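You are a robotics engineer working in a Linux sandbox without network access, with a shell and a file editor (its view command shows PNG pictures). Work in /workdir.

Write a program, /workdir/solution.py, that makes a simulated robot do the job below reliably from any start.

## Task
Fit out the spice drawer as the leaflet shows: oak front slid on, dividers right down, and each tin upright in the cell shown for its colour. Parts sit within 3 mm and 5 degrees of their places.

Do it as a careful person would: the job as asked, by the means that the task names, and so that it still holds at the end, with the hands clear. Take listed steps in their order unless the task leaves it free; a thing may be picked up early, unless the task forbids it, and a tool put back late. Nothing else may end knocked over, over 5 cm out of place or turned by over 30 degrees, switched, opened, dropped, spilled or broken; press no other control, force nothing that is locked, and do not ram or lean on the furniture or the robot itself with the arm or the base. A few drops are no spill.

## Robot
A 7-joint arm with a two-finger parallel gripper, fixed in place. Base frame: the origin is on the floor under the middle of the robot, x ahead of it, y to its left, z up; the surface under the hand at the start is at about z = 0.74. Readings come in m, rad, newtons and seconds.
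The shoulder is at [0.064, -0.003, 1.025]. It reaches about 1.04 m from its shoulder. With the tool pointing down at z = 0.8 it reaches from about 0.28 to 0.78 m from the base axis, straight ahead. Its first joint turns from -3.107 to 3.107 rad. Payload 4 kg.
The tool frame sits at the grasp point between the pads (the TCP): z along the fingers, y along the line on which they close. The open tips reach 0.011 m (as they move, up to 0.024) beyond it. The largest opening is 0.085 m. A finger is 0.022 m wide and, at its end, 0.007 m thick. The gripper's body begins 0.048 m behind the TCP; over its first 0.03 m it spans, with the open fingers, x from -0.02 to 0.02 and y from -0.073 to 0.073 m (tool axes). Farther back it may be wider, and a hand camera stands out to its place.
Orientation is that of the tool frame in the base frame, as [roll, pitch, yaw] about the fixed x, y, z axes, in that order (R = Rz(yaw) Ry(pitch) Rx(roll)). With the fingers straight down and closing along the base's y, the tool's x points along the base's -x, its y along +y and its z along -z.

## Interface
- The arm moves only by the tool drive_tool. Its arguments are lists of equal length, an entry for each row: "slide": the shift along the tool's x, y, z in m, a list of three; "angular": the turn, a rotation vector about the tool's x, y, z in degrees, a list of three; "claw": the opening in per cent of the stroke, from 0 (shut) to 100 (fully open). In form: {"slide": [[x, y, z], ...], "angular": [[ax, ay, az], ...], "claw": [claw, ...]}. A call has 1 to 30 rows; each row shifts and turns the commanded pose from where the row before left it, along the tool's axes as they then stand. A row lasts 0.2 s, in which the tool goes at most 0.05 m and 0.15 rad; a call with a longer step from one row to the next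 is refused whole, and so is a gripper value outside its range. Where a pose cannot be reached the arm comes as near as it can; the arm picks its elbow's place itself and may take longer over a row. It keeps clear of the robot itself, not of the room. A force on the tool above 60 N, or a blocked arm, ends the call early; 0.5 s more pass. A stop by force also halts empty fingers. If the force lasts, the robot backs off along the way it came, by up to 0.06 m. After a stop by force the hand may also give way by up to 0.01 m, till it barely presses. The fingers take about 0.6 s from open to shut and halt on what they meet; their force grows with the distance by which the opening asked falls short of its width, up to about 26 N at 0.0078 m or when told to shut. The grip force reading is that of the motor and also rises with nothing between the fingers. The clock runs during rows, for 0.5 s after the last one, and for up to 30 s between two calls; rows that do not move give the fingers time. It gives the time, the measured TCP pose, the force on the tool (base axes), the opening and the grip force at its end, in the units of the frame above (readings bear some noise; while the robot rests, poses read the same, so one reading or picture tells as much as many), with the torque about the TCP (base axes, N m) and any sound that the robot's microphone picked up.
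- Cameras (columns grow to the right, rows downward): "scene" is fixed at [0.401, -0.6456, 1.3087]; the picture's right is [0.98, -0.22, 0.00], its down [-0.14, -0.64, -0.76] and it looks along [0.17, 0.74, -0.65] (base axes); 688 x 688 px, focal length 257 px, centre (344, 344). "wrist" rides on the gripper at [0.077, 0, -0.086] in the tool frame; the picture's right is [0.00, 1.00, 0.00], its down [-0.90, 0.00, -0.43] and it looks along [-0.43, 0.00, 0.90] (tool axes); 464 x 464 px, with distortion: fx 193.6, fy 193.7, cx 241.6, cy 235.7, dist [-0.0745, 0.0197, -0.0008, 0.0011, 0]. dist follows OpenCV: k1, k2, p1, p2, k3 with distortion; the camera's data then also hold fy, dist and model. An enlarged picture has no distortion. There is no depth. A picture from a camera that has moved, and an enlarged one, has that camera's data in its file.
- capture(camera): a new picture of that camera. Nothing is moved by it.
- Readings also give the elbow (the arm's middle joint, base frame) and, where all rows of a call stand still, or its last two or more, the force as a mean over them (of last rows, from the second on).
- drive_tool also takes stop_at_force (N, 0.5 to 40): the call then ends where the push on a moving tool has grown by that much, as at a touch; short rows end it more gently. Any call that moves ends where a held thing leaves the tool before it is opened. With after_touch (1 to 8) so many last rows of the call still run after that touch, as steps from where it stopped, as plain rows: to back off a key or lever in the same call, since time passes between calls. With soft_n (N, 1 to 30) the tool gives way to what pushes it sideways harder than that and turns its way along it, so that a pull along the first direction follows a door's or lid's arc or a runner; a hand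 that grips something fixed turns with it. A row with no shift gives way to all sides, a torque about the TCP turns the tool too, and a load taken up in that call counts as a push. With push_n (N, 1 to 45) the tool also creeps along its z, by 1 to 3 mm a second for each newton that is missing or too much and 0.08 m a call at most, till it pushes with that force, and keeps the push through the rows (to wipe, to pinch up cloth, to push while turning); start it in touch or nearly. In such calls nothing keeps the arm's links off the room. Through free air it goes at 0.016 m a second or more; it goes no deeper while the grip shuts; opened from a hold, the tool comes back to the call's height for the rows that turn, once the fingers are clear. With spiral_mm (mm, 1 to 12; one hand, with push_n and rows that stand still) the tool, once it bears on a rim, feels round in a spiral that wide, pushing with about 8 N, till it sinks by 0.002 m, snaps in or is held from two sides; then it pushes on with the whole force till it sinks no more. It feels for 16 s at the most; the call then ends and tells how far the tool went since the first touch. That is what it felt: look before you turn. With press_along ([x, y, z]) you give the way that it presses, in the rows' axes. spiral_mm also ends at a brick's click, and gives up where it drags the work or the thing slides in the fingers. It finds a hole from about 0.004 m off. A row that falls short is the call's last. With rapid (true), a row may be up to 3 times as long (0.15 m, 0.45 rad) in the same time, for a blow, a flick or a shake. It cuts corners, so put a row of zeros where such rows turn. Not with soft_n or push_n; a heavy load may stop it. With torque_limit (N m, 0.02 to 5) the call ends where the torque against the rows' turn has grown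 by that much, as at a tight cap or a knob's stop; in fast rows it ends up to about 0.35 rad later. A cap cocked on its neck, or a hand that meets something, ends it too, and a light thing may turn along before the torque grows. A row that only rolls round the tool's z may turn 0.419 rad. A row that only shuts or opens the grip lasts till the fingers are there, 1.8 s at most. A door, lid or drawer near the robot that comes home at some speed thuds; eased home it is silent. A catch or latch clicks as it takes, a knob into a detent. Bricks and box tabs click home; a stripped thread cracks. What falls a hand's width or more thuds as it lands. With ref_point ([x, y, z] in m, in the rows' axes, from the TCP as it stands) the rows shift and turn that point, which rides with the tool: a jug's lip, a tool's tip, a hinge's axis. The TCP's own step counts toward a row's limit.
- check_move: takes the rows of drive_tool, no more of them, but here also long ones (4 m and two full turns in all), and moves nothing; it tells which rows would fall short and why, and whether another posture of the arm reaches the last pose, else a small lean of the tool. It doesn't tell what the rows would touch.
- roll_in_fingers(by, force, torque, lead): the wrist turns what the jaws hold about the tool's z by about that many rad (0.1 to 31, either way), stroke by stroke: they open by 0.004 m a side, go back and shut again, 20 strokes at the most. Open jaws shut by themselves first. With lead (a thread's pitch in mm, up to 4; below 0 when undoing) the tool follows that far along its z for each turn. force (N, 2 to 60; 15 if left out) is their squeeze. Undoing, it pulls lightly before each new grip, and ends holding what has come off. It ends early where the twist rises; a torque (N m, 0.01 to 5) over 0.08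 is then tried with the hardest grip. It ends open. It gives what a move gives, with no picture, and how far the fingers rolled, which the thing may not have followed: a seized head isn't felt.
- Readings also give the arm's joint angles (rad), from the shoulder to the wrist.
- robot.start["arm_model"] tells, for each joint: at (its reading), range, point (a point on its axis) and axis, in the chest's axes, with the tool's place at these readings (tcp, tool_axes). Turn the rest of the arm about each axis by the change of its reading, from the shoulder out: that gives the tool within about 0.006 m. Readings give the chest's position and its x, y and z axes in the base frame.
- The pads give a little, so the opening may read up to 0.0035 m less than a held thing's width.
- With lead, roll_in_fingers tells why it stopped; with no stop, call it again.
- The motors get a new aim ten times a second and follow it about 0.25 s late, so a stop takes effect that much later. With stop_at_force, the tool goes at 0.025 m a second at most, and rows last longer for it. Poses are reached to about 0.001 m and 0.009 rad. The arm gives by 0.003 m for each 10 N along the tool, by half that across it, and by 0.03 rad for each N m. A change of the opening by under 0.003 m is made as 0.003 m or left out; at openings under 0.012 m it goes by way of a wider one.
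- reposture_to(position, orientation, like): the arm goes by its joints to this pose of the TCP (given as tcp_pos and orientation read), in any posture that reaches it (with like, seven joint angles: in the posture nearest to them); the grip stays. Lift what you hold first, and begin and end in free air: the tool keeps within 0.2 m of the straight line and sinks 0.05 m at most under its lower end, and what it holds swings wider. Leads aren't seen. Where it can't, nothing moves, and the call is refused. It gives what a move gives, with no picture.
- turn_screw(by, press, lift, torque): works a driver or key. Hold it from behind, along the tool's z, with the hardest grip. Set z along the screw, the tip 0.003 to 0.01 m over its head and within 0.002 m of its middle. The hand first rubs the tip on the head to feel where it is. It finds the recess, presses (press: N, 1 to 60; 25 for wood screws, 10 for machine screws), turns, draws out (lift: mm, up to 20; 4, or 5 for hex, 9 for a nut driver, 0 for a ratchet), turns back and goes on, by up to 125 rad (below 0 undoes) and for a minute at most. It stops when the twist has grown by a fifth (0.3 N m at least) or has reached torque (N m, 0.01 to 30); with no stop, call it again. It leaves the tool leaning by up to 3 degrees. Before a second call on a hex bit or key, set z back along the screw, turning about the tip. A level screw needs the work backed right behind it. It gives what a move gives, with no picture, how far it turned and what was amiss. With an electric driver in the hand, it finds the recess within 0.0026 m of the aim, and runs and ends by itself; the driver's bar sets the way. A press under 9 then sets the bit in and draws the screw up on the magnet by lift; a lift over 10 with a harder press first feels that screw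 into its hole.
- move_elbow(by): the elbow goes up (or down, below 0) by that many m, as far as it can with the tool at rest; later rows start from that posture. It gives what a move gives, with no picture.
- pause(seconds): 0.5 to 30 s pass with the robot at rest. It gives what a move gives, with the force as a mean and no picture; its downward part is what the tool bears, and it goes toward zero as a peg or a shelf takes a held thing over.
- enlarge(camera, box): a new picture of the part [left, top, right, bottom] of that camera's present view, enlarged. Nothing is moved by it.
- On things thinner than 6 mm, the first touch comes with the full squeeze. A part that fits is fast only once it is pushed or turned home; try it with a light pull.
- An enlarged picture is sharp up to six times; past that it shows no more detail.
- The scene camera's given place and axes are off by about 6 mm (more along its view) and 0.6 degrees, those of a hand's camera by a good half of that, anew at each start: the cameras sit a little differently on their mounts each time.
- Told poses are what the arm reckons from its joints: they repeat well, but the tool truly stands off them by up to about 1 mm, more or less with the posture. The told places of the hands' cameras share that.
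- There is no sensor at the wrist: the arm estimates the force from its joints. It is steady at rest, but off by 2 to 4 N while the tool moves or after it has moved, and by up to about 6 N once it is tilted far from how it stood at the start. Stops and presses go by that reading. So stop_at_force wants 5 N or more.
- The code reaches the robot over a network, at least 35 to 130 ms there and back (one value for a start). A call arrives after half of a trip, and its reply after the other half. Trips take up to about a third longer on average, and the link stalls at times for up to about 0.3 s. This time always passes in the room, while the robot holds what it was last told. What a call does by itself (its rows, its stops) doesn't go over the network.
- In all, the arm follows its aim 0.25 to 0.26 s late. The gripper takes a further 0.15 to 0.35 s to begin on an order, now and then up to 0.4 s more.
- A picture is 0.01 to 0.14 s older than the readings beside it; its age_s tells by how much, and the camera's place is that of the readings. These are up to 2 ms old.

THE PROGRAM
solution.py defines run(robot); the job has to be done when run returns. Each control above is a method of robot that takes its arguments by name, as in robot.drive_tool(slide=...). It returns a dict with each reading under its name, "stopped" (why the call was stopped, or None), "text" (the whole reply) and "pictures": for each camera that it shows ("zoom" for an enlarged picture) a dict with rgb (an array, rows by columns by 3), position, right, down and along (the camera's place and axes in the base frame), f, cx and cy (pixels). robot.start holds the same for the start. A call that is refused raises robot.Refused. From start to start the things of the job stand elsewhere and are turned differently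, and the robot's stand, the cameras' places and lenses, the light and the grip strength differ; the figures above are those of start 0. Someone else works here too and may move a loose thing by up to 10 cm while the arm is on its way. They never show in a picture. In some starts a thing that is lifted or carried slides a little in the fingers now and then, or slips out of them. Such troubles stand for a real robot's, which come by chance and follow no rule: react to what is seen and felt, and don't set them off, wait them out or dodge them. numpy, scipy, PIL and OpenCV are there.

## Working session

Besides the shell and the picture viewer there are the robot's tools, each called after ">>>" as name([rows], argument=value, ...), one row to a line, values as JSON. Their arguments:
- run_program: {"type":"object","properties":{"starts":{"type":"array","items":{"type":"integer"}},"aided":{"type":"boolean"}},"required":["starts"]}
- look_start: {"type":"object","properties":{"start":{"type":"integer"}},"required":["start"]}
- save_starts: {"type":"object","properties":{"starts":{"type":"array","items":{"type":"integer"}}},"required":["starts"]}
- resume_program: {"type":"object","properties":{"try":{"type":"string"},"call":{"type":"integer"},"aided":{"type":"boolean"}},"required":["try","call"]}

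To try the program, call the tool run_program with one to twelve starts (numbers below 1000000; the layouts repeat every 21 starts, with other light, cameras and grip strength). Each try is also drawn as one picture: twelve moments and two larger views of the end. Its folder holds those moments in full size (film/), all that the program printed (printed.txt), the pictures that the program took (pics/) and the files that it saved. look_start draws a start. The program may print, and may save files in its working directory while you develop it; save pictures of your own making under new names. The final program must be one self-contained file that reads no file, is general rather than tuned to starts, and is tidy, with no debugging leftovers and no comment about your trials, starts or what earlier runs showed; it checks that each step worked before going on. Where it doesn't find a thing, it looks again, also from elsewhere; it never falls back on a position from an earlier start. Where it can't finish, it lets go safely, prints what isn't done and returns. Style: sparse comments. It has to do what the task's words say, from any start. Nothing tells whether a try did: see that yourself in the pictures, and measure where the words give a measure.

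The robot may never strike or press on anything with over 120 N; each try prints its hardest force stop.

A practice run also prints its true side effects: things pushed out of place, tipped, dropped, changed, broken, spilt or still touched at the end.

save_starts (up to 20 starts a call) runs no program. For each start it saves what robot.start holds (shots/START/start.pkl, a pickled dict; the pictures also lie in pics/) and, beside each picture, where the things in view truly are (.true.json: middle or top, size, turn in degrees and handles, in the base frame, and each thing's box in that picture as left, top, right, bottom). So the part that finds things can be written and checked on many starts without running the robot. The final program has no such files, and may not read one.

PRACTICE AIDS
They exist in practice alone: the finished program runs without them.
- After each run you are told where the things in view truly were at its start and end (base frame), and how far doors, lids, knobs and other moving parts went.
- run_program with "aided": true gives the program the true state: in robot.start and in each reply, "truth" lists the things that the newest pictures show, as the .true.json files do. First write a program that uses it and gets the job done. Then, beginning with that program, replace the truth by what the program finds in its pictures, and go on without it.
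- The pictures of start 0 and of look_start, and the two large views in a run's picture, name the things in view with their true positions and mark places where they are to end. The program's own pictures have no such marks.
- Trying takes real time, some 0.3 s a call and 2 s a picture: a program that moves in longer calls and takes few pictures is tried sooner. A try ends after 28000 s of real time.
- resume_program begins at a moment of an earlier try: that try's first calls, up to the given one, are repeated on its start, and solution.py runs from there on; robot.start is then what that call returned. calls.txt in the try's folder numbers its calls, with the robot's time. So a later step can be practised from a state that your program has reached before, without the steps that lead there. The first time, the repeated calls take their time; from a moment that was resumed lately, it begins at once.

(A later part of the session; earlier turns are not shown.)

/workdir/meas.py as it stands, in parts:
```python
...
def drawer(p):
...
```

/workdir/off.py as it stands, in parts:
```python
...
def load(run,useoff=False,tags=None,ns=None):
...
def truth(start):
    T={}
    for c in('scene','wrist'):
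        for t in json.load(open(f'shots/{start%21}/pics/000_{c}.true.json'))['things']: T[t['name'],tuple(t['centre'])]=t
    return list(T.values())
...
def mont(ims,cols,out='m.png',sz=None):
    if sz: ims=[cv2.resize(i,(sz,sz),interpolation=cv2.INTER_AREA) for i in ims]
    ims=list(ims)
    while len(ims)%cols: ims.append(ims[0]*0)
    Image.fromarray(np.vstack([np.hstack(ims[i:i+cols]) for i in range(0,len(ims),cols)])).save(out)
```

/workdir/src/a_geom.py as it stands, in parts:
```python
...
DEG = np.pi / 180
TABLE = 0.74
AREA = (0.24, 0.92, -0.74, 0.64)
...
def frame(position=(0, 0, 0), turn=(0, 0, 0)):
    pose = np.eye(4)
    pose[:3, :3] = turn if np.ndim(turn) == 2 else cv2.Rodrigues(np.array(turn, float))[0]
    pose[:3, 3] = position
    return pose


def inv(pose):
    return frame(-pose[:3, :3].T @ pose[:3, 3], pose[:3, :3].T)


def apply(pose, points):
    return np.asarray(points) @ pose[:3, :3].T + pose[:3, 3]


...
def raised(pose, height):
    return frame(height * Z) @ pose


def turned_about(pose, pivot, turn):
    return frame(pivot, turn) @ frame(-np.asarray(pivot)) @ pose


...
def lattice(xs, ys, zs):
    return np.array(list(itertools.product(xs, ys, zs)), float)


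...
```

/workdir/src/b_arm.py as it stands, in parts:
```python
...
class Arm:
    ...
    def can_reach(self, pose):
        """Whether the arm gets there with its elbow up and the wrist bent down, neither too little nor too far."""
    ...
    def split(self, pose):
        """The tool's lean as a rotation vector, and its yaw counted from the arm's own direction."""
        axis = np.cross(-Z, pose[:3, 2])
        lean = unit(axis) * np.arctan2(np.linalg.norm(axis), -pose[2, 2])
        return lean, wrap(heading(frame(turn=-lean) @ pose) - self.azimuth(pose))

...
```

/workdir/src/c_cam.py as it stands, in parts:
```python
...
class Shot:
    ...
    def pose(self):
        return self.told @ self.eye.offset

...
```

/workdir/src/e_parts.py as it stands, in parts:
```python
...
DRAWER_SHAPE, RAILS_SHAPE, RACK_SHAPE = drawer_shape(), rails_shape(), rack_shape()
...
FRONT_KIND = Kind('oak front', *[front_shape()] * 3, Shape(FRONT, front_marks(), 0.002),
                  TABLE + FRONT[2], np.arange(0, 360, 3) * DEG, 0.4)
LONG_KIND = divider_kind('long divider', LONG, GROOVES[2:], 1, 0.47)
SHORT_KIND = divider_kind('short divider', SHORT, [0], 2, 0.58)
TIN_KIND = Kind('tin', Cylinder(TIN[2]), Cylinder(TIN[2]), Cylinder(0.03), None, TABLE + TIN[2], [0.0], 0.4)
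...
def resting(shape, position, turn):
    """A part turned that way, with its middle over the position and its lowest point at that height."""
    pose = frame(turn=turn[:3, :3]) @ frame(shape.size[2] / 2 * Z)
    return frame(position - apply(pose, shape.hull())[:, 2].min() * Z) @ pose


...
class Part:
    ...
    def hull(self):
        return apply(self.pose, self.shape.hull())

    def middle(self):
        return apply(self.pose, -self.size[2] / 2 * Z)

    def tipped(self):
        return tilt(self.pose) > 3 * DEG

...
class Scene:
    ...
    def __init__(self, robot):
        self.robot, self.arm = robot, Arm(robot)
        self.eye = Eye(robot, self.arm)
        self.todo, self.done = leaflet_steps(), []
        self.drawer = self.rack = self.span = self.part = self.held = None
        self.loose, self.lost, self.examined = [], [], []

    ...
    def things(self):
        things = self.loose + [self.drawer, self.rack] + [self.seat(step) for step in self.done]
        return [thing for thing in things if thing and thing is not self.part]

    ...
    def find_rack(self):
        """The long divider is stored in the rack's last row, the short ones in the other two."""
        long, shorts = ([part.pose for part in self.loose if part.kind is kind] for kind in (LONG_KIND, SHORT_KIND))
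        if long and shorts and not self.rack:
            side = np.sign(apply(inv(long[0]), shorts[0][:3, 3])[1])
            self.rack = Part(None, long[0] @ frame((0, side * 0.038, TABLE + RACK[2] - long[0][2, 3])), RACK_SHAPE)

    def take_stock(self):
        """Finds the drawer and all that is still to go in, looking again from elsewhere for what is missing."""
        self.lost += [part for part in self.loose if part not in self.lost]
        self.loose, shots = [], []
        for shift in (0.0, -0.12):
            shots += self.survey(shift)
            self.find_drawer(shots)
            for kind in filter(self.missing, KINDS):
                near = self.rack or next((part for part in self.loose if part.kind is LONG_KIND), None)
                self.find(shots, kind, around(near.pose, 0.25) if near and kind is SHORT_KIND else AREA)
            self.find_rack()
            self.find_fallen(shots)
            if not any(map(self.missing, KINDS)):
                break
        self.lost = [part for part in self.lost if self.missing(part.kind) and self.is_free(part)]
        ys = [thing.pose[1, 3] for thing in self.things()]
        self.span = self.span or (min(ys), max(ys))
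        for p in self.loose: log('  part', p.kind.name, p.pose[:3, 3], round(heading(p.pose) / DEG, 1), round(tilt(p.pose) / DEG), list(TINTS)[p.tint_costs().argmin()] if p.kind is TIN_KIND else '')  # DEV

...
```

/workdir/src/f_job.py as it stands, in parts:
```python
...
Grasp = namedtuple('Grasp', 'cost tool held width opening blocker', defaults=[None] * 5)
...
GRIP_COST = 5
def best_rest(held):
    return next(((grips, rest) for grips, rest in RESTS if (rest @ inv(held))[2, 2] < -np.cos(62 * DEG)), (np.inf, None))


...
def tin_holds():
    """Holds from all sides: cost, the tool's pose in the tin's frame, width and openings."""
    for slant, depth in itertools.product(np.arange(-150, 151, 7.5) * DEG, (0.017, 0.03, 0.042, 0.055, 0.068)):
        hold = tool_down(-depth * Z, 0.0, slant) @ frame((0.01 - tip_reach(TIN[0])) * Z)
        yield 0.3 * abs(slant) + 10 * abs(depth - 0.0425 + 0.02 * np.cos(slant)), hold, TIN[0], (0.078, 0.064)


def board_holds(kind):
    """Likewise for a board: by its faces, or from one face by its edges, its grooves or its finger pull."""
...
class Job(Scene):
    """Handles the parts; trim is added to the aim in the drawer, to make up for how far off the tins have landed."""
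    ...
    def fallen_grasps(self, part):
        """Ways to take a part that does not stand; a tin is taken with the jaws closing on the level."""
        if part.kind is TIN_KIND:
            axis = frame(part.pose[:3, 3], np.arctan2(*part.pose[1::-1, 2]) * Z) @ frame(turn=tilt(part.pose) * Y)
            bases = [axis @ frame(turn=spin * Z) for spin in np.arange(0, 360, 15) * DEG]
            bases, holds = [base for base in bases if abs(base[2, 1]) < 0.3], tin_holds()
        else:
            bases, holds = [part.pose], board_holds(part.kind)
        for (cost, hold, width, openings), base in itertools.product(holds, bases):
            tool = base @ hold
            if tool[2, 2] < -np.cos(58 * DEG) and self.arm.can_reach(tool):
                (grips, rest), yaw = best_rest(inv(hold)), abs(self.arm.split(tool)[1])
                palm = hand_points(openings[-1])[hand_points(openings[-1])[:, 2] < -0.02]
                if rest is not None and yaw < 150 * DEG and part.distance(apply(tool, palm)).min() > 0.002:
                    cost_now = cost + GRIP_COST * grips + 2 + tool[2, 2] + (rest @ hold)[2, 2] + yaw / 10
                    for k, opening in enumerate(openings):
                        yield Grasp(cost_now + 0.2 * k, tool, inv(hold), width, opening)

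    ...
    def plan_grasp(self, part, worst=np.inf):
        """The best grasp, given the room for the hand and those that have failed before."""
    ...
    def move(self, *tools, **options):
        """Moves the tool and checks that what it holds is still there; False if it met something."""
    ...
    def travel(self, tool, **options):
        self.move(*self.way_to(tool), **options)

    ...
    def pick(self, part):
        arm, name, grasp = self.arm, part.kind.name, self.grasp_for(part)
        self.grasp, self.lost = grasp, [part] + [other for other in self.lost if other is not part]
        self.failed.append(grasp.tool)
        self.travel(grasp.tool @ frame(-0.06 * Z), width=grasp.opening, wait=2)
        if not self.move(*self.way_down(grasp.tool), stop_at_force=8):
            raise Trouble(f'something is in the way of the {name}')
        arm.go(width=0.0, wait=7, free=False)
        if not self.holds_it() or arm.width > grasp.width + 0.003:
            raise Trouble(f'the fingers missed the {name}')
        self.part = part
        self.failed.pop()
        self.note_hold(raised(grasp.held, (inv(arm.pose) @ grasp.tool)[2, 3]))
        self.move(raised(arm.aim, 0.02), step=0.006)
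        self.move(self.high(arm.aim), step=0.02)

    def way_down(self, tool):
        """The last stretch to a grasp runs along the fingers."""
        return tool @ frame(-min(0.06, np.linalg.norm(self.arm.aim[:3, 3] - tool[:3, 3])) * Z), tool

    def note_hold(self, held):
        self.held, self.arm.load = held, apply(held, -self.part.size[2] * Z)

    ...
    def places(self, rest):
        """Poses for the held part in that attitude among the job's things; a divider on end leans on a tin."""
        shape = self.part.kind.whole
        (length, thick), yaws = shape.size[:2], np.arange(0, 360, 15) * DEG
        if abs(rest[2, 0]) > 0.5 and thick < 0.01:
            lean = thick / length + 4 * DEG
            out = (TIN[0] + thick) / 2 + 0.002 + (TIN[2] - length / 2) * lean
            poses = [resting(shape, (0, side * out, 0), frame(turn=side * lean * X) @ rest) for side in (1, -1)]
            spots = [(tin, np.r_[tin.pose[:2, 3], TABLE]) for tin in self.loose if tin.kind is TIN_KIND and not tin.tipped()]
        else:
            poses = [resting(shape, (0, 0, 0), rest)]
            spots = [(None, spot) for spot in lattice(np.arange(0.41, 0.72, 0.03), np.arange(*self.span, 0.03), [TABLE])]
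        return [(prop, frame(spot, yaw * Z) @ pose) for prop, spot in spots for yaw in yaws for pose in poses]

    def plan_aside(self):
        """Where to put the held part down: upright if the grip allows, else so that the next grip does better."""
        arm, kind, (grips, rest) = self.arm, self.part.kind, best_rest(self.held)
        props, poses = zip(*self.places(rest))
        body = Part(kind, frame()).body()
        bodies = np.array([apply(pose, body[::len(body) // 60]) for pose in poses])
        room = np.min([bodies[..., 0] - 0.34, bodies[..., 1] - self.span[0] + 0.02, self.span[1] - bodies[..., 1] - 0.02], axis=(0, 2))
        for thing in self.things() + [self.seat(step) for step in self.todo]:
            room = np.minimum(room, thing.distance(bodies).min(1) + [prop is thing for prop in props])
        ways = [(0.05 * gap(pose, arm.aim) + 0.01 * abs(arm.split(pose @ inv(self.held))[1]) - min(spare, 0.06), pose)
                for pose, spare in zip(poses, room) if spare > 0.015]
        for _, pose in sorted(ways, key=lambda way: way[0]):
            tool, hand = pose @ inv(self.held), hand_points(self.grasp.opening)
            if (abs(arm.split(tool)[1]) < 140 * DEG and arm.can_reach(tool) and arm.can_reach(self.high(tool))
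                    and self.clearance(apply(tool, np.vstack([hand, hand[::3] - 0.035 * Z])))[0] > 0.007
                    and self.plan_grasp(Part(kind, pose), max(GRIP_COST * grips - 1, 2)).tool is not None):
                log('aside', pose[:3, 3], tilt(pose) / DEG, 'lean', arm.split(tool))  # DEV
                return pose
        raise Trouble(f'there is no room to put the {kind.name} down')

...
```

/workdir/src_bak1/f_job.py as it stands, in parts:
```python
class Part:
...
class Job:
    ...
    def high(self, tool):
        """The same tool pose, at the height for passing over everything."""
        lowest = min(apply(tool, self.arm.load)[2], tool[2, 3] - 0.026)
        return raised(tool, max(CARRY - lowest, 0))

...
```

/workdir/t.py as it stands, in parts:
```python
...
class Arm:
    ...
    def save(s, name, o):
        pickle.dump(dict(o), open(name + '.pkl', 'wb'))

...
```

```bash
cd /workdir; python3 - <<'E'
p='src/f_job.py'; s=open(p).read()
s=s.replace('''        self.travel(grasp.tool @ frame(-0.06 * Z), width=grasp.opening, wait=2)
        if not self.move(*self.way_down(grasp.tool), stop_at_force=8):''','''        before = grasp.tool @ frame(-0.06 * Z)
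        self.travel(before, width=grasp.opening, wait=2)
        if not self.move(before, grasp.tool, stop_at_force=8):''')
a=s.index('    def way_down'); b=s.index('    def note_hold'); s=s[:a]+s[b:]
open(p,'w').write(s)
E
cat > t16.py <<'E'
from off import *
import off
off.near_truth=lambda *a:''
KN={'oak drawer front':FRONT_KIND,'long divider':LONG_KIND,'short divider':SHORT_KIND}
def world(n):
    st=pickle.load(open(f'shots/{n}/start.pkl','rb')); st['stopped']=None
    job=Job(types.SimpleNamespace(start=st))
    T=truth(n); 
    for t in T:
        kind=KN.get(t['name'],TIN_KIND if t['name'].endswith(' tin') or 'tin' in t['name'] else None)
        c=np.array(t['centre'])
        if kind: job.loose.append(Part(kind,frame(c+kind.whole.size[2]/2*Z,(t['yaw']+90*(kind is FRONT_KIND))*DEG*Z)))
    long=[p for p in job.loose if p.kind is LONG_KIND][0]
    ys=[p.pose[1,3] for p in job.loose]; job.span=(min(ys),max(ys))
    job.drawer=Part(None,frame((0.568,DY[n],0.798),-np.pi/2*Z),DRAWER_SHAPE); job.find_rack()
    return job
DY={}
for n in range(20):
    L=[t for t in truth(n) if t['name']=='long divider'][0]; DY[n]=round((L['centre'][1]-0.04+0.01)/0.05)*0.05-0.01
def play(job,part):
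    out=''
    for k in range(5):
        g=job.plan_grasp(part)
        if g.tool is None: return out+' NOGRASP'
        if not part.tipped(): return out+' ok%.1f'%g.cost
        if g.cost%5>3.5 or g.blocker: out+=' (blk %s)'%(g.blocker and (g.blocker.kind.name if g.blocker.kind else 'fix'))
        job.part,job.held,job.grasp=part,g.held,g; job.arm.aim=job.high(g.tool)
        try: part.pose=job.plan_aside()
        except Trouble: return out+' w%.0f c%.1f NOROOM'%(g.width*1e3,g.cost)
        finally: job.part=None
        out+=' w%.0f c%.1f>'%(g.width*1e3,g.cost)
    return out+' LOOP'
if __name__=='__main__':
  for n in map(int,sys.argv[1:]):
    job=world(n); print(n,'tins',sum(p.kind is TIN_KIND for p in job.loose),'span',job.span,'drawer',DY[n],'rack',job.rack.pose[:2,3])
    for kind,cases in ((FRONT_KIND,[(0,-1,0),(0,1,0)]),(LONG_KIND,[(0,1,0.018)]),(SHORT_KIND,[(0,1,0.018)])):
        part=[p for p in job.loose if p.kind is kind][0]; home=part.pose
        if kind is SHORT_KIND: job.loose=[p for p in job.loose if p is part or p.kind is TIN_KIND]
        if kind is LONG_KIND: job.loose=[p for p in job.loose if p.kind is not FRONT_KIND]; job.done=job.todo[:1]
        for _,side,z in cases:
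            t0=time.time()
            dx=-0.05 if kind is FRONT_KIND else 0
            part.pose=resting(kind.whole,np.r_[home[:2,3]+[dx,0],TABLE+z],home@frame(turn=side*np.pi/2*X))
            print('   ',kind.name,side,part.middle(),play(job,part),'%.0fs'%(time.time()-t0),flush=True)
        part.pose=home
    tin=job.loose[0]; tin.pose=resting(TIN_KIND.whole,np.r_[tin.pose[:2,3],TABLE],frame(turn=0.3*Z)@frame(turn=-np.pi/2*Y)); print('    tin',tin.middle(),play(job,tin))
    tin.pose=resting(TIN_KIND.whole,np.r_[tin.pose[:2,3],TABLE],frame(turn=np.pi*Y)); print('    tin',tin.middle(),play(job,tin))
E
grep -n "box" lay.txt | head -3; export OMP_NUM_THREADS=1; timeout 500 python3 t16.py 0 1 2 3 4 > o1.txt 2>&1 & timeout 500 python3 t16.py 5 6 7 8 9 > o2.txt 2>&1; wait; cat o1.txt o2.txt
```

```text
0 tins 10 span (np.float64(-0.395), np.float64(0.271)) drawer -0.060000000000000005 rack [ 0.7471 -0.0093]
    oak front -1 [ 0.701 -0.314  0.749]  (blk tin) w80 c31.6> w80 c6.5> w18 c1.1> ok0.0 9s
    oak front 1 [ 0.701 -0.314  0.749]  w68 c11.1 NOROOM 4s
    long divider 1 [ 0.785 -0.006  0.761]  (blk None) w44 c9.4> w6 c1.4 NOROOM 4s
    short divider 1 [ 0.715 -0.088  0.761]  w44 c6.9> w6 c1.3 NOROOM 6s
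    tin [ 0.6954 -0.0941  0.764 ]  w6 c0.9 NOROOM
    tin [ 0.6744 -0.1006  0.762 ]  NOGRASP
1 tins 10 span (np.float64(-0.364), np.float64(0.318)) drawer -0.01 rack [0.7481 0.0253]
    oak front -1 [ 0.671 -0.293  0.749]  w80 c6.5> w18 c1.0> ok0.0 6s
    oak front 1 [ 0.671 -0.293  0.749]  w68 c10.7> (blk tin) w68 c7.8 NOROOM 6s
    long divider 1 [0.786 0.022 0.761]  (blk None) w44 c9.2> w6 c0.7> ok0.0 3s
    short divider 1 [ 0.703 -0.046  0.761]  w44 c6.9> w6 c1.3> ok0.0 4s
    tin [ 0.6834 -0.0521  0.764 ]  w6 c5.3> w6 c1.7 NOROOM
    tin [ 0.5676 -0.245   0.762 ]  (blk tin) w6 c21.6 NOROOM
2 tins 10 span (np.float64(-0.436), np.float64(0.277)) drawer -0.060000000000000005 rack [ 0.75  -0.021]
    oak front -1 [ 0.725 -0.306  0.749]  (blk tin) w80 c32.4> w18 c1.0> ok0.0 6s
    oak front 1 [ 0.725 -0.306  0.749]  w68 c13.4 NOROOM 3s
    long divider 1 [ 0.788 -0.021  0.761]  NOGRASP 0s
    short divider 1 [ 0.712 -0.097  0.761]  w44 c6.9> w6 c1.3> ok0.0 4s
    tin [ 0.6924 -0.1031  0.764 ]  w6 c0.9 NOROOM
    tin [ 0.6714 -0.1096  0.762 ]  NOGRASP
3 tins 10 span (np.float64(-0.366), np.float64(0.339)) drawer -0.01 rack [0.7281 0.0487]
    oak front -1 [ 0.703 -0.296  0.749]  w80 c10.8> w80 c6.4> w18 c1.0> ok0.0 9s
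    oak front 1 [ 0.703 -0.296  0.749]  w68 c11.5> w68 c1.9 NOROOM 9s
    long divider 1 [0.766 0.046 0.761]  (blk None) w44 c8.8> w6 c1.4 NOROOM 5s
    short divider 1 [ 0.685 -0.025  0.761]  w44 c7.8> w6 c1.3> ok0.0 5s
    tin [ 0.6654 -0.0311  0.764 ]  w6 c5.4> w6 c1.3 NOROOM
    tin [0.4999 0.214  0.762 ]  (blk None) w6 c9.3 NOROOM
4 tins 10 span (np.float64(-0.436), np.float64(0.218)) drawer -0.11 rack [ 0.73   -0.0803]
    oak front -1 [ 0.689 -0.37   0.749]  (blk tin) w80 c33.3> w18 c1.0> ok0.0 8s
    oak front 1 [ 0.689 -0.37   0.749]  w68 c10.7> (blk tin) w68 c6.9 NOROOM 7s
    long divider 1 [ 0.768 -0.081  0.761]  (blk None) w44 c9.4> w6 c1.4> ok0.0 5s
    short divider 1 [ 0.691 -0.156  0.761]  w44 c7.6> w6 c1.3> ok0.0 5s
    tin [ 0.6714 -0.1621  0.764 ]  w6 c1.0 NOROOM
    tin [ 0.6504 -0.1686  0.762 ]  NOGRASP
5 tins 10 span (np.float64(-0.484), np.float64(0.244)) drawer -0.11 rack [ 0.7367 -0.0753]
    oak front -1 [ 0.707 -0.377  0.749]  (blk tin) w80 c23.4> w80 c6.9> w18 c1.0> ok0.0 9s
    oak front 1 [ 0.707 -0.377  0.749]  (blk tin) w68 c38.9> w68 c1.9 NOROOM 7s
    long divider 1 [ 0.774 -0.068  0.761]  (blk None) w44 c9.8> w6 c1.4> ok0.0 4s
    short divider 1 [ 0.715 -0.157  0.761]  w44 c6.9> w6 c1.3> ok0.0 5s
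    tin [ 0.6954 -0.1631  0.764 ]  w6 c1.0 NOROOM
    tin [ 0.6744 -0.1696  0.762 ]  NOGRASP
6 tins 10 span (np.float64(-0.365), np.float64(0.325)) drawer -0.01 rack [0.7267 0.0187]
    oak front -1 [ 0.745 -0.246  0.749]  w80 c6.4> w18 c1.0> ok0.0 5s
    oak front 1 [ 0.745 -0.246  0.749]  w68 c10.7 NOROOM 5s
    long divider 1 [0.764 0.026 0.761]  w44 c10.1> w6 c2.2> ok0.0 4s
    short divider 1 [ 0.704 -0.063  0.761]  w44 c6.9> w6 c1.3> ok0.0 4s
    tin [ 0.6844 -0.0691  0.764 ]  w6 c1.0 NOROOM
    tin [ 0.6634 -0.0756  0.762 ]  (blk fix) w6 c38.3 NOROOM
7 tins 10 span (np.float64(-0.418), np.float64(0.286)) drawer -0.11 rack [ 0.755  -0.0473]
    oak front -1 [ 0.648 -0.365  0.749]  w80 c10.8> w80 c6.5> w18 c0.7> ok0.0 8s
    oak front 1 [ 0.648 -0.365  0.749]  (blk tin) w68 c27.3 NOROOM 3s
    long divider 1 [ 0.793 -0.048  0.761]  NOGRASP 0s
    short divider 1 [ 0.716 -0.122  0.761]  w44 c6.9> w6 c1.3> ok0.0 4s
    tin [ 0.6964 -0.1281  0.764 ]  w6 c1.0 NOROOM
    tin [ 0.6754 -0.1346  0.762 ]  NOGRASP
8 tins 10 span (np.float64(-0.444), np.float64(0.223)) drawer -0.11 rack [ 0.713  -0.0683]
    oak front -1 [ 0.655 -0.363  0.749]  (blk tin) w80 c35.9> w18 c1.1> ok0.0 7s
    oak front 1 [ 0.655 -0.363  0.749]  (blk tin) w68 c26.4 NOROOM 3s
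    long divider 1 [ 0.751 -0.069  0.761]  (blk None) w44 c9.4> w6 c1.4 NOROOM 4s
    short divider 1 [ 0.674 -0.144  0.761]  (blk fix) w44 c15.0> w44 c6.9> w6 c1.3 NOROOM 11s
    tin [ 0.6544 -0.1501  0.764 ]  w6 c1.3 NOROOM
    tin [ 0.6334 -0.1566  0.762 ]  (blk fix) w6 c41.5 NOROOM
9 tins 10 span (np.float64(-0.428), np.float64(0.289)) drawer -0.060000000000000005 rack [ 0.712  -0.0333]
    oak front -1 [ 0.679 -0.35   0.749]  (blk tin) w80 c35.6> w80 c6.4> w18 c1.1> ok0.0 11s
    oak front 1 [ 0.679 -0.35   0.749]  w68 c11.7> w68 c1.9 NOROOM 8s
    long divider 1 [ 0.75  -0.034  0.761]  (blk None) w44 c9.4> w6 c1.4> ok0.0 4s
    short divider 1 [ 0.673 -0.109  0.761]  (blk fix) w44 c15.0> w44 c6.9> w6 c1.2 NOROOM 17s
    tin [ 0.6534 -0.1151  0.764 ]  w6 c1.3 NOROOM
    tin [ 0.6324 -0.1216  0.762 ]  (blk fix) w6 c41.5 NOROOM
```

```bash
cd /workdir; cat > t17.py <<'E'
from t16 import *
ims=[]
for n in range(20):
    job=world(n); im=np.full((260,420,3),255,np.uint8); px=lambda p:np.stack([(0.65-p[...,1])*300,(1.0-p[...,0])*300],-1).astype(np.int32)
    for t in job.things(): cv2.polylines(im,[cv2.convexHull(px(t.hull()))],True,(0,0,0) if t.kind else (0,0,255),1)
    for t in truth(n):
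        if t['name'] not in KN and 'tin' not in t['name']: cv2.circle(im,tuple(px(np.array(t['centre'])).tolist()),4,(255,0,0),-1); print(n,t['name'],t['centre'],t['size']) if n<3 else 0
    cv2.line(im,(0,198),(420,198),(0,160,0)); cv2.putText(im,str(n),(3,14),0,.5,(0,0,0)); ims.append(im)
mont(ims,4)
E
python3 t17.py; python3 - <<'E'
from PIL import Image
import glob
ims=[Image.open(f'/workdir/shots/{n}/pics/000_scene.png').convert('RGB').crop((60,130,688,600)) for n in (0,3,7,12)]
W=Image.new('RGB',(1256,940))
for k,i in enumerate(ims): W.paste(i,(k%2*628,k//2*470))
W.save('/workdir/m2.png')
E
```

```text
(no output)
```

View /workdir/m.png

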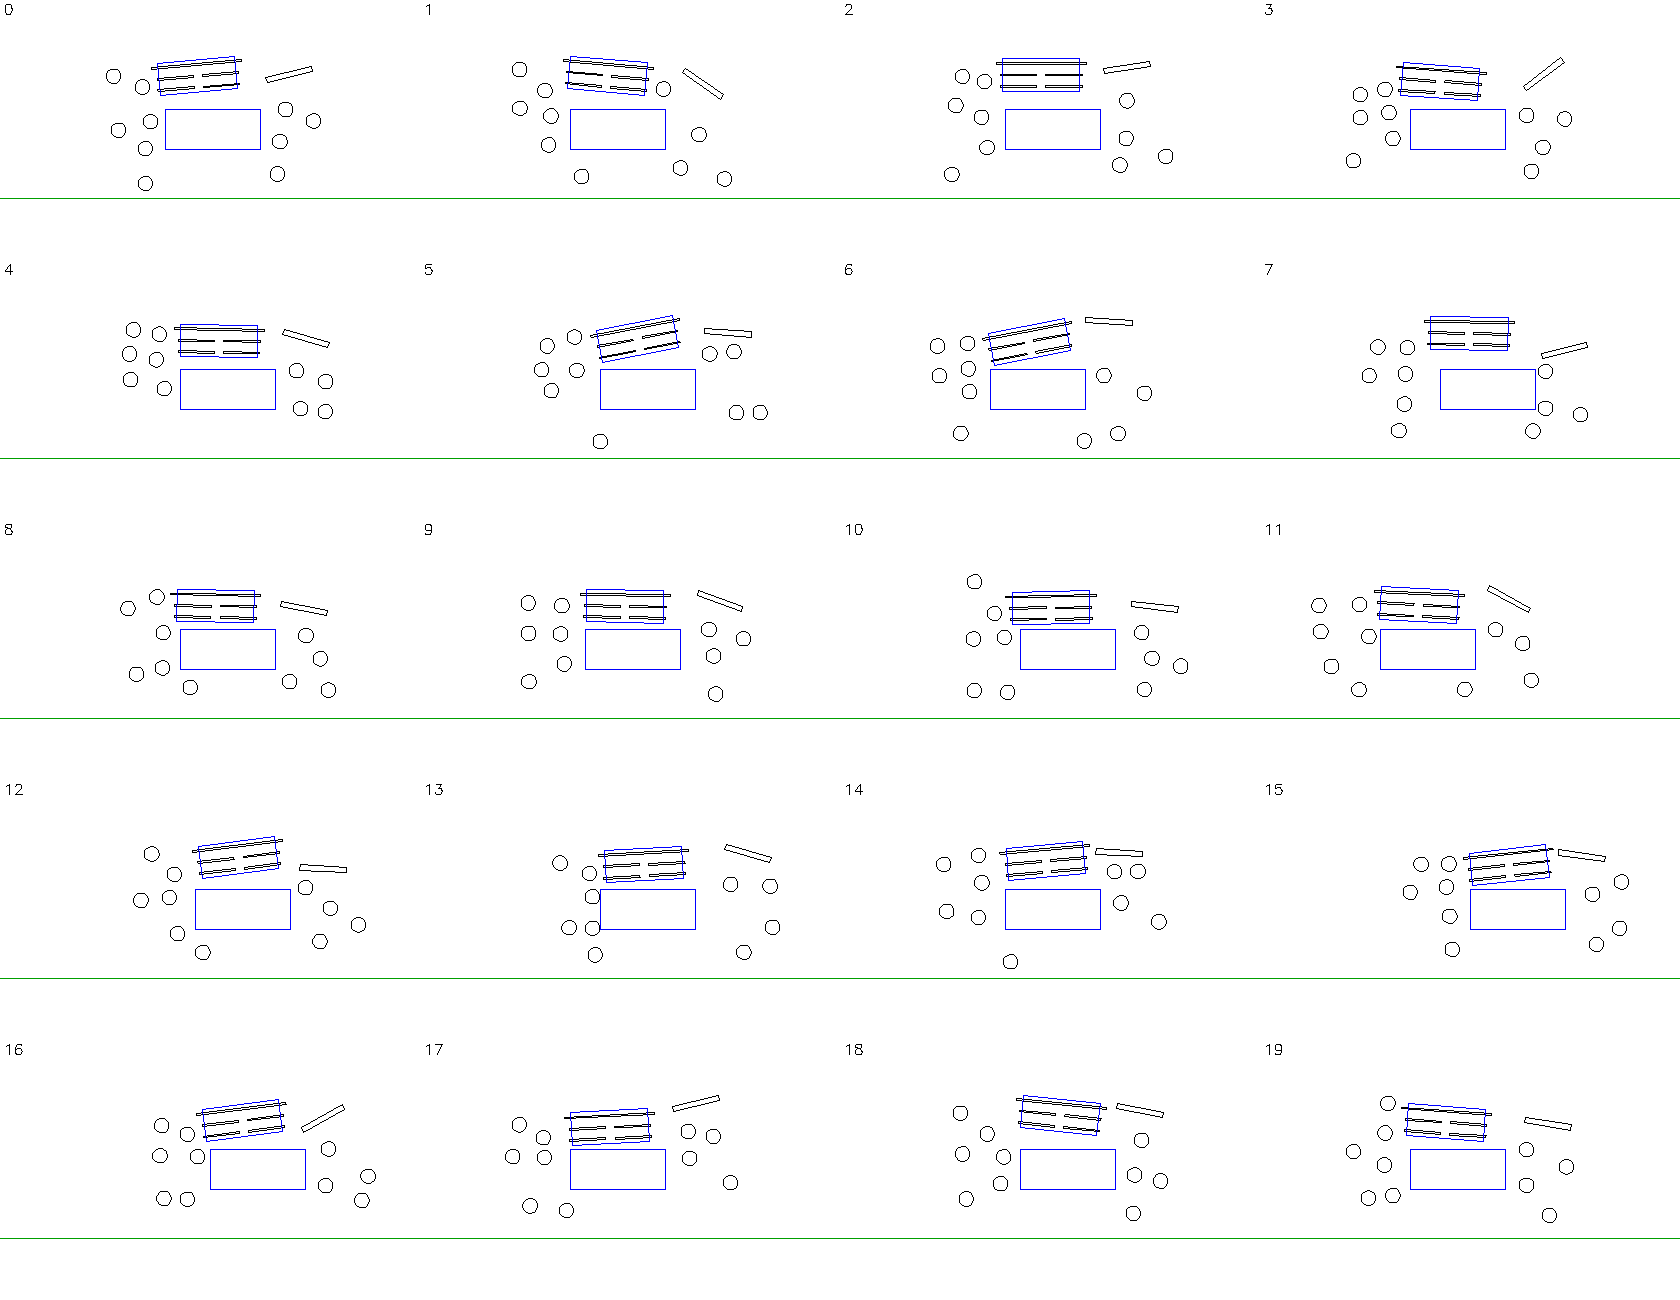

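View /workdir/m2.png

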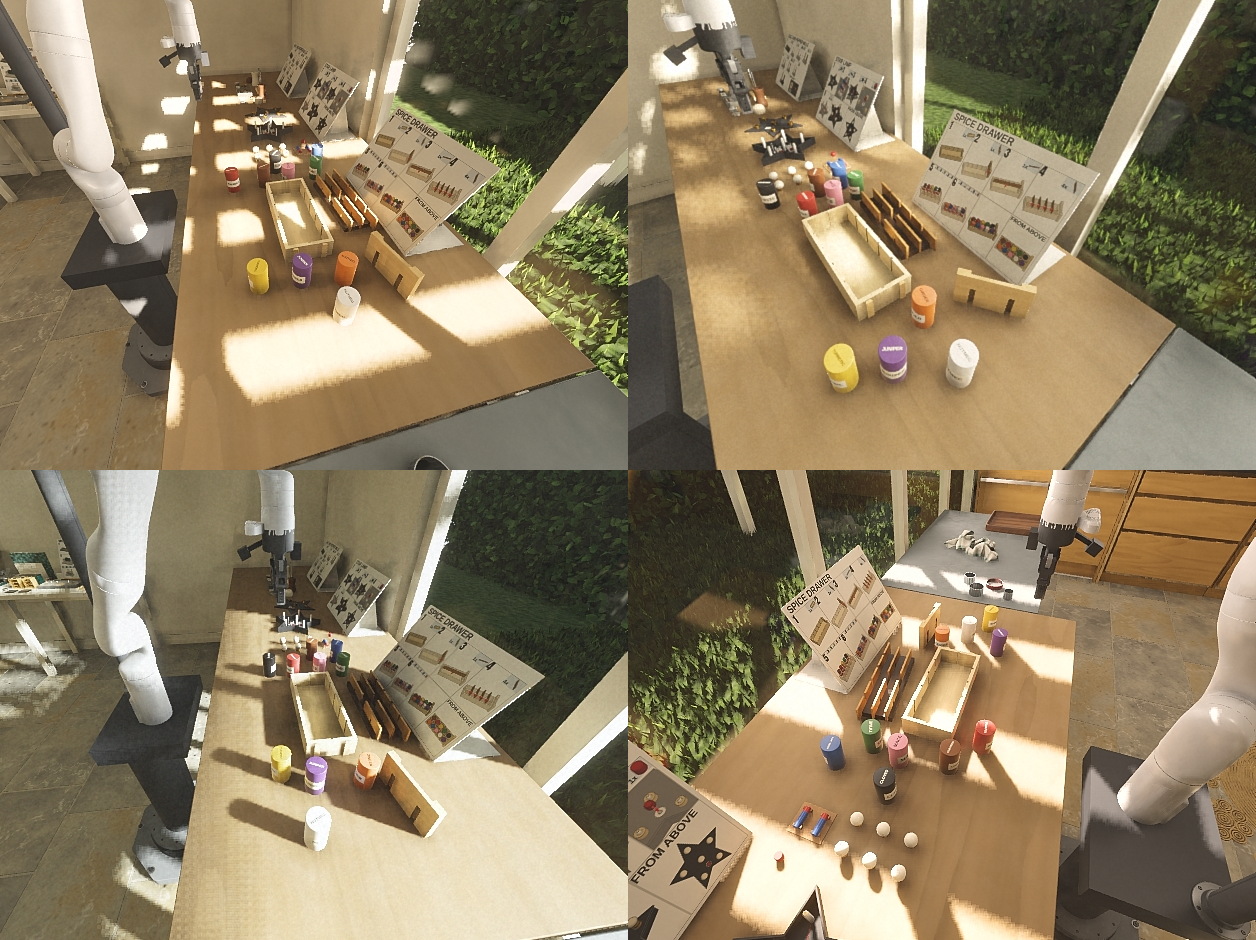

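```bash
cd /workdir; python3 - <<'E'
p='src/e_parts.py'; s=open(p).read()
s=s.replace("""        ys = [thing.pose[1, 3] for thing in self.things()]
        self.span = self.span or (min(ys), max(ys))
""","").replace("self.rack = self.span = ","self.rack = ")
open(p,'w').write(s)
p='src/f_job.py'; s=open(p).read()
s=s.replace('''"""Poses for the held part in that attitude among the job's things; a divider on end leans on a tin."""''','''"""Poses on the table for the held part in that attitude, each with its prop: a divider on end leans on a tin."""''')
s=s.replace("lattice(np.arange(0.41, 0.72, 0.03), np.arange(*self.span, 0.03), [TABLE])]","lattice(np.arange(0.4, 0.74, 0.035), np.arange(*AREA[2:], 0.035), [TABLE])]")
s=s.replace('''        room = np.min([bodies[..., 0] - 0.34, bodies[..., 1] - self.span[0] + 0.02, self.span[1] - bodies[..., 1] - 0.02], axis=(0, 2))
''','''        # Other work lies on the table behind the drawer, so only the stretch beside and before it is used.
        ahead = apply(inv(self.drawer.pose), bodies)[..., 0]
        room = np.min([bodies[..., 0] - 0.34, ahead + 0.2, 0.62 - ahead], axis=(0, 2))
''')
s=s.replace('''            bases, holds = [part.pose], board_holds(part.kind)
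        for (cost, hold, width, openings), base in itertools.product(holds, bases):
''','''            # A board that is a little askew to the fingers turns to fit them.
            bases = [raised(turned_about(part.pose, part.middle(), skew * part.pose[:3, 0]), 0.02 * abs(skew))
                     for skew in (0, 3 * DEG, -3 * DEG)]
            holds = board_holds(part.kind)
        for (cost, hold, width, openings), base in itertools.product(holds, bases):
''')
s=s.replace("cost_now = cost + GRIP_COST * grips + 2 + tool[2, 2] + (rest @ hold)[2, 2] + yaw / 10","cost += GRIP_COST * grips + 2 + tool[2, 2] + (rest @ hold)[2, 2] + yaw / 10 + 0.5 * (base is not bases[0])")
s=s.replace("Grasp(cost_now + 0.2 * k","Grasp(cost + 0.2 * k")
s=s.replace("bases, holds = [base for base in bases if abs(base[2, 1]) < 0.3], tin_holds()","bases, holds = [base for base in bases if abs(base[2, 1]) < 0.3], tin_holds()")
s=s.replace(" + 0.5 * (base is not bases[0])","").replace('''        for (cost, hold, width, openings), base in itertools.product(holds, bases):
            tool = base @ hold
''','''        for (cost, hold, width, openings), base in itertools.product(holds, bases):
            tool = base @ hold
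            cost += 10 * np.linalg.norm(np.cross(base[:3, 2], part.pose[:3, 2]))
''')
open(p,'w').write(s)
E
sed -i 's/tin=job.loose\[0\];/tin=[p for p in job.loose if p.kind is TIN_KIND][-2]; job.loose=[p for p in job.loose if p.kind is TIN_KIND];/; s/; job.span=(min(ys),max(ys))//; s/.span.,job.span,//; s/dx=-0.05 if/dx=0.0 if/' t16.py
export OMP_NUM_THREADS=1; timeout 560 python3 t16.py 0 1 2 3 4 10 > o1.txt 2>&1 & timeout 560 python3 t16.py 5 6 8 9 11 > o2.txt 2>&1; wait; cat o1.txt o2.txt
```

```text
0 tins 10 drawer -0.060000000000000005 rack [ 0.7471 -0.0093]
    oak front -1 [ 0.751 -0.314  0.749]  w80 c6.4> w18 c0.7> ok0.6 9s
    oak front 1 [ 0.751 -0.314  0.749]  w68 c10.8> w68 c1.4> ok0.0 9s
    long divider 1 [ 0.785 -0.006  0.761]  (blk None) w44 c9.4> w6 c1.4 NOROOM 6s
    short divider 1 [ 0.715 -0.088  0.761]  w44 c6.9> w6 c1.3 NOROOM 9s
    tin [ 0.597 -0.395  0.764]  w48 c0.9> ok0.0
    tin [ 0.505  -0.39    0.7825]  w48 c6.4> w48 c1.3 NOROOM
1 tins 10 drawer -0.01 rack [0.7481 0.0253]
    oak front -1 [ 0.721 -0.293  0.749]  w80 c6.4> w18 c1.0> ok0.0 11s
    oak front 1 [ 0.721 -0.293  0.749]  w68 c10.7> w68 c1.4> ok0.0 17s
    long divider 1 [0.786 0.022 0.761]  (blk None) w44 c9.2> w6 c0.7> ok0.0 6s
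    short divider 1 [ 0.703 -0.046  0.761]  w44 c6.9> w6 c1.3> ok0.0 7s
    tin [ 0.551 -0.28   0.764]  w48 c1.3 NOROOM
    tin [ 0.5104 -0.2926  0.7825]  w48 c6.4> w48 c1.4> ok0.0
2 tins 10 drawer -0.060000000000000005 rack [ 0.75  -0.021]
    oak front -1 [ 0.775 -0.306  0.749]  w80 c6.4> w18 c0.7> ok0.4 9s
    oak front 1 [ 0.775 -0.306  0.749]  w68 c11.5> w68 c2.8 NOROOM 20s
    long divider 1 [ 0.788 -0.021  0.761]  (blk short divider) w44 c11.1> w6 c1.4 NOROOM 7s
    short divider 1 [ 0.712 -0.097  0.761]  w44 c6.9> w6 c1.3> ok0.0 9s
    tin [ 0.539 -0.304  0.764]  w48 c1.7> ok0.3
    tin [ 0.68   -0.46    0.7825]  w48 c6.3> w48 c1.6> ok0.3
3 tins 10 drawer -0.01 rack [0.7281 0.0487]
    oak front -1 [ 0.753 -0.296  0.749]  w80 c6.3> w18 c1.0> ok0.3 12s
    oak front 1 [ 0.753 -0.296  0.749]  w68 c10.9> w68 c1.4> ok0.0 12s
    long divider 1 [0.766 0.046 0.761]  (blk None) w44 c8.8> w6 c1.4 NOROOM 10s
    short divider 1 [ 0.685 -0.025  0.761]  w44 c7.8> w6 c1.3> ok0.0 10s
    tin [ 0.603 -0.366  0.764]  w48 c1.4> ok0.0
    tin [ 0.61   -0.355   0.7825]  w48 c6.4> w48 c1.4> ok0.0
4 tins 10 drawer -0.11 rack [ 0.73   -0.0803]
    oak front -1 [ 0.739 -0.37   0.749]  NOGRASP 0s
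    oak front 1 [ 0.739 -0.37   0.749]  w68 c11.4> w68 c1.8 NOROOM 19s
    long divider 1 [ 0.768 -0.081  0.761]  (blk None) w44 c9.4> w6 c1.4 NOROOM 8s
    short divider 1 [ 0.691 -0.156  0.761]  w44 c7.6> w6 c1.2 NOROOM 10s
    tin [ 0.595 -0.436  0.764]  w48 c5.6> w48 c1.3 NOROOM
    tin [ 0.5799 -0.4649  0.7825]  w48 c6.5 NOROOM
10 tins 10 drawer -0.11 rack [ 0.708  -0.0537]
    oak front -1 [ 0.711 -0.399  0.749]  w80 c7.9> w18 c0.7> ok0.6 9s
    oak front 1 [ 0.711 -0.399  0.749]  w68 c10.8> w68 c2.1 NOROOM 14s
    long divider 1 [ 0.746 -0.053  0.761]  w44 c8.4> w6 c1.4 NOROOM 7s
    short divider 1 [ 0.67  -0.13   0.761]  w44 c13.2> w44 c6.8> w6 c1.2 NOROOM 16s
    tin [ 0.539 -0.39   0.764]  (blk tin) w48 c5.3> ok0.4
    tin [ 0.68   -0.565   0.7825]  w48 c6.3> w48 c2.3> ok0.1
5 tins 10 drawer -0.11 rack [ 0.7367 -0.0753]
    oak front -1 [ 0.757 -0.377  0.749]  (blk tin) w80 c33.8> w18 c1.0> ok0.4 9s
    oak front 1 [ 0.757 -0.377  0.749]  (blk tin) w68 c20.2> w68 c2.0> ok1.3 16s
    long divider 1 [ 0.774 -0.068  0.761]  (blk None) w44 c9.1> w6 c1.4> ok0.6 6s
    short divider 1 [ 0.715 -0.157  0.761]  w44 c6.9> w6 c1.2 NOROOM 8s
    tin [ 0.694 -0.397  0.764]  w48 c1.1> ok0.1
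    tin [ 0.645  -0.46    0.7825]  w48 c6.4 NOROOM
6 tins 10 drawer -0.01 rack [0.7267 0.0187]
    oak front -1 [ 0.795 -0.246  0.749]  NOGRASP 0s
    oak front 1 [ 0.795 -0.246  0.749]  w68 c10.8> w68 c2.0> ok0.0 20s
    long divider 1 [0.764 0.026 0.761]  (blk None) w44 c9.3> w6 c1.4> ok0.1 6s
    short divider 1 [ 0.704 -0.063  0.761]  w44 c6.9> w6 c1.3> ok0.0 8s
    tin [ 0.556 -0.365  0.764]  w48 c0.9> ok0.0
    tin [ 0.54   -0.355   0.7825]  w48 c6.4> w48 c1.1> ok0.0
8 tins 10 drawer -0.11 rack [ 0.713  -0.0683]
    oak front -1 [ 0.705 -0.363  0.749]  w80 c6.4> w18 c0.7> ok0.4 9s
    oak front 1 [ 0.705 -0.363  0.749]  w68 c10.7> w68 c2.0> ok1.3 21s
    long divider 1 [ 0.751 -0.069  0.761]  (blk None) w44 c9.0> w6 c0.7> ok0.3 6s
    short divider 1 [ 0.674 -0.144  0.761]  w44 c12.6> w44 c6.9 NOROOM 10s
    tin [ 0.537 -0.418  0.764]  w48 c1.8 NOROOM
    tin [ 0.4964 -0.4306  0.7825]  w48 c6.5 NOROOM
9 tins 10 drawer -0.060000000000000005 rack [ 0.712  -0.0333]
    oak front -1 [ 0.729 -0.35   0.749]  NOGRASP 0s
    oak front 1 [ 0.729 -0.35   0.749]  w68 c10.7> w68 c1.5 NOROOM 12s
    long divider 1 [ 0.75  -0.034  0.761]  (blk None) w44 c9.4> w6 c1.4> ok0.1 8s
    short divider 1 [ 0.673 -0.109  0.761]  w44 c12.6> w44 c7.5 NOROOM 14s
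    tin [ 0.604 -0.428  0.764]  w48 c0.9> ok0.0
    tin [ 0.47   -0.425   0.7825]  w48 c6.4> w48 c1.7> ok0.0
11 tins 10 drawer 0.09000000000000001 rack [0.7171 0.121 ]
    oak front -1 [ 0.736 -0.18   0.749]  w80 c6.4> w18 c1.0> ok0.0 12s
    oak front 1 [ 0.736 -0.18   0.749]  w68 c10.7> w68 c1.9> ok0.0 16s
    long divider 1 [0.755 0.119 0.761]  (blk None) w44 c9.0> w6 c0.7> ok0.2 8s
    short divider 1 [0.675 0.047 0.761]  (blk fix) w44 c10.9> w6 c1.2> ok0.0 10s
    tin [ 0.588 -0.226  0.764]  w48 c1.4 NOROOM
    tin [ 0.5474 -0.2386  0.7825]  w48 c6.4> w48 c1.1> ok0.0
```

```bash
cd /workdir; cat > t18.py <<'E'
from t16 import *
job=world(11); arm=job.arm
tin=[p for p in job.loose if p.kind is TIN_KIND][-2]; job.loose=[p for p in job.loose if p.kind is TIN_KIND]
tin.pose=resting(TIN_KIND.whole,np.r_[tin.pose[:2,3],TABLE],frame(turn=0.3*Z)@frame(turn=-np.pi/2*Y))
g=job.plan_grasp(tin); print(inv(g.held),best_rest(g.held)[0],arm.split(g.tool))
job.part,job.held,job.grasp=tin,g.held,g
for x in (0.45,0.55,0.65,0.72):
  row=''
  for yaw in np.arange(0,360,15)*DEG:
    tool=frame((x,-0.35,TABLE+0.085),yaw*Z)@inv(g.held)
    row+=' %4d%s%s'%(arm.split(tool)[1]/DEG,'R' if arm.can_reach(tool) else '-','H' if arm.can_reach(job.high(tool)) else '-')
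  print(x,row)
E
python3 t18.py
```

```text
[[ 0.5     0.     -0.866   0.0096]
 [-0.     -1.     -0.      0.    ]
 [-0.866   0.     -0.5    -0.0625]
 [ 0.      0.      0.      1.    ]] 0 (array([ 0.1547, -0.5002,  0.    ]), np.float64(0.6826784956175365))
0.45    41--   56--   70RH   85RH  100RH  115RH  131-H  146--  161--  176-- -167-- -152-- -137-- -122RH -107RH  -92RH  -77RH  -62R-  -47--  -32--  -17--   -3--   11--   26--
0.55    35--   49--   64--   79RH   94RH  109RH  124RH  139--  155--  170-- -174-- -159-- -143-- -128-H -113RH  -98RH  -83RH  -68--  -53--  -38--  -24--   -9--    5--   20--
0.65    30--   45--   59--   74--   89--  104RH  119RH  135-H  150--  165-- -179-- -164-- -148-- -133-H -118RH -103RH  -88--  -73--  -58--  -43--  -28--  -14--    0--   15--
0.72    27--   42--   57--   72--   87--  102--  117RH  132RH  147--  162--  177-- -166-- -151-- -136-H -121RH -106RH  -91--  -76--  -61--  -46--  -31--  -16--   -2--   12--
```

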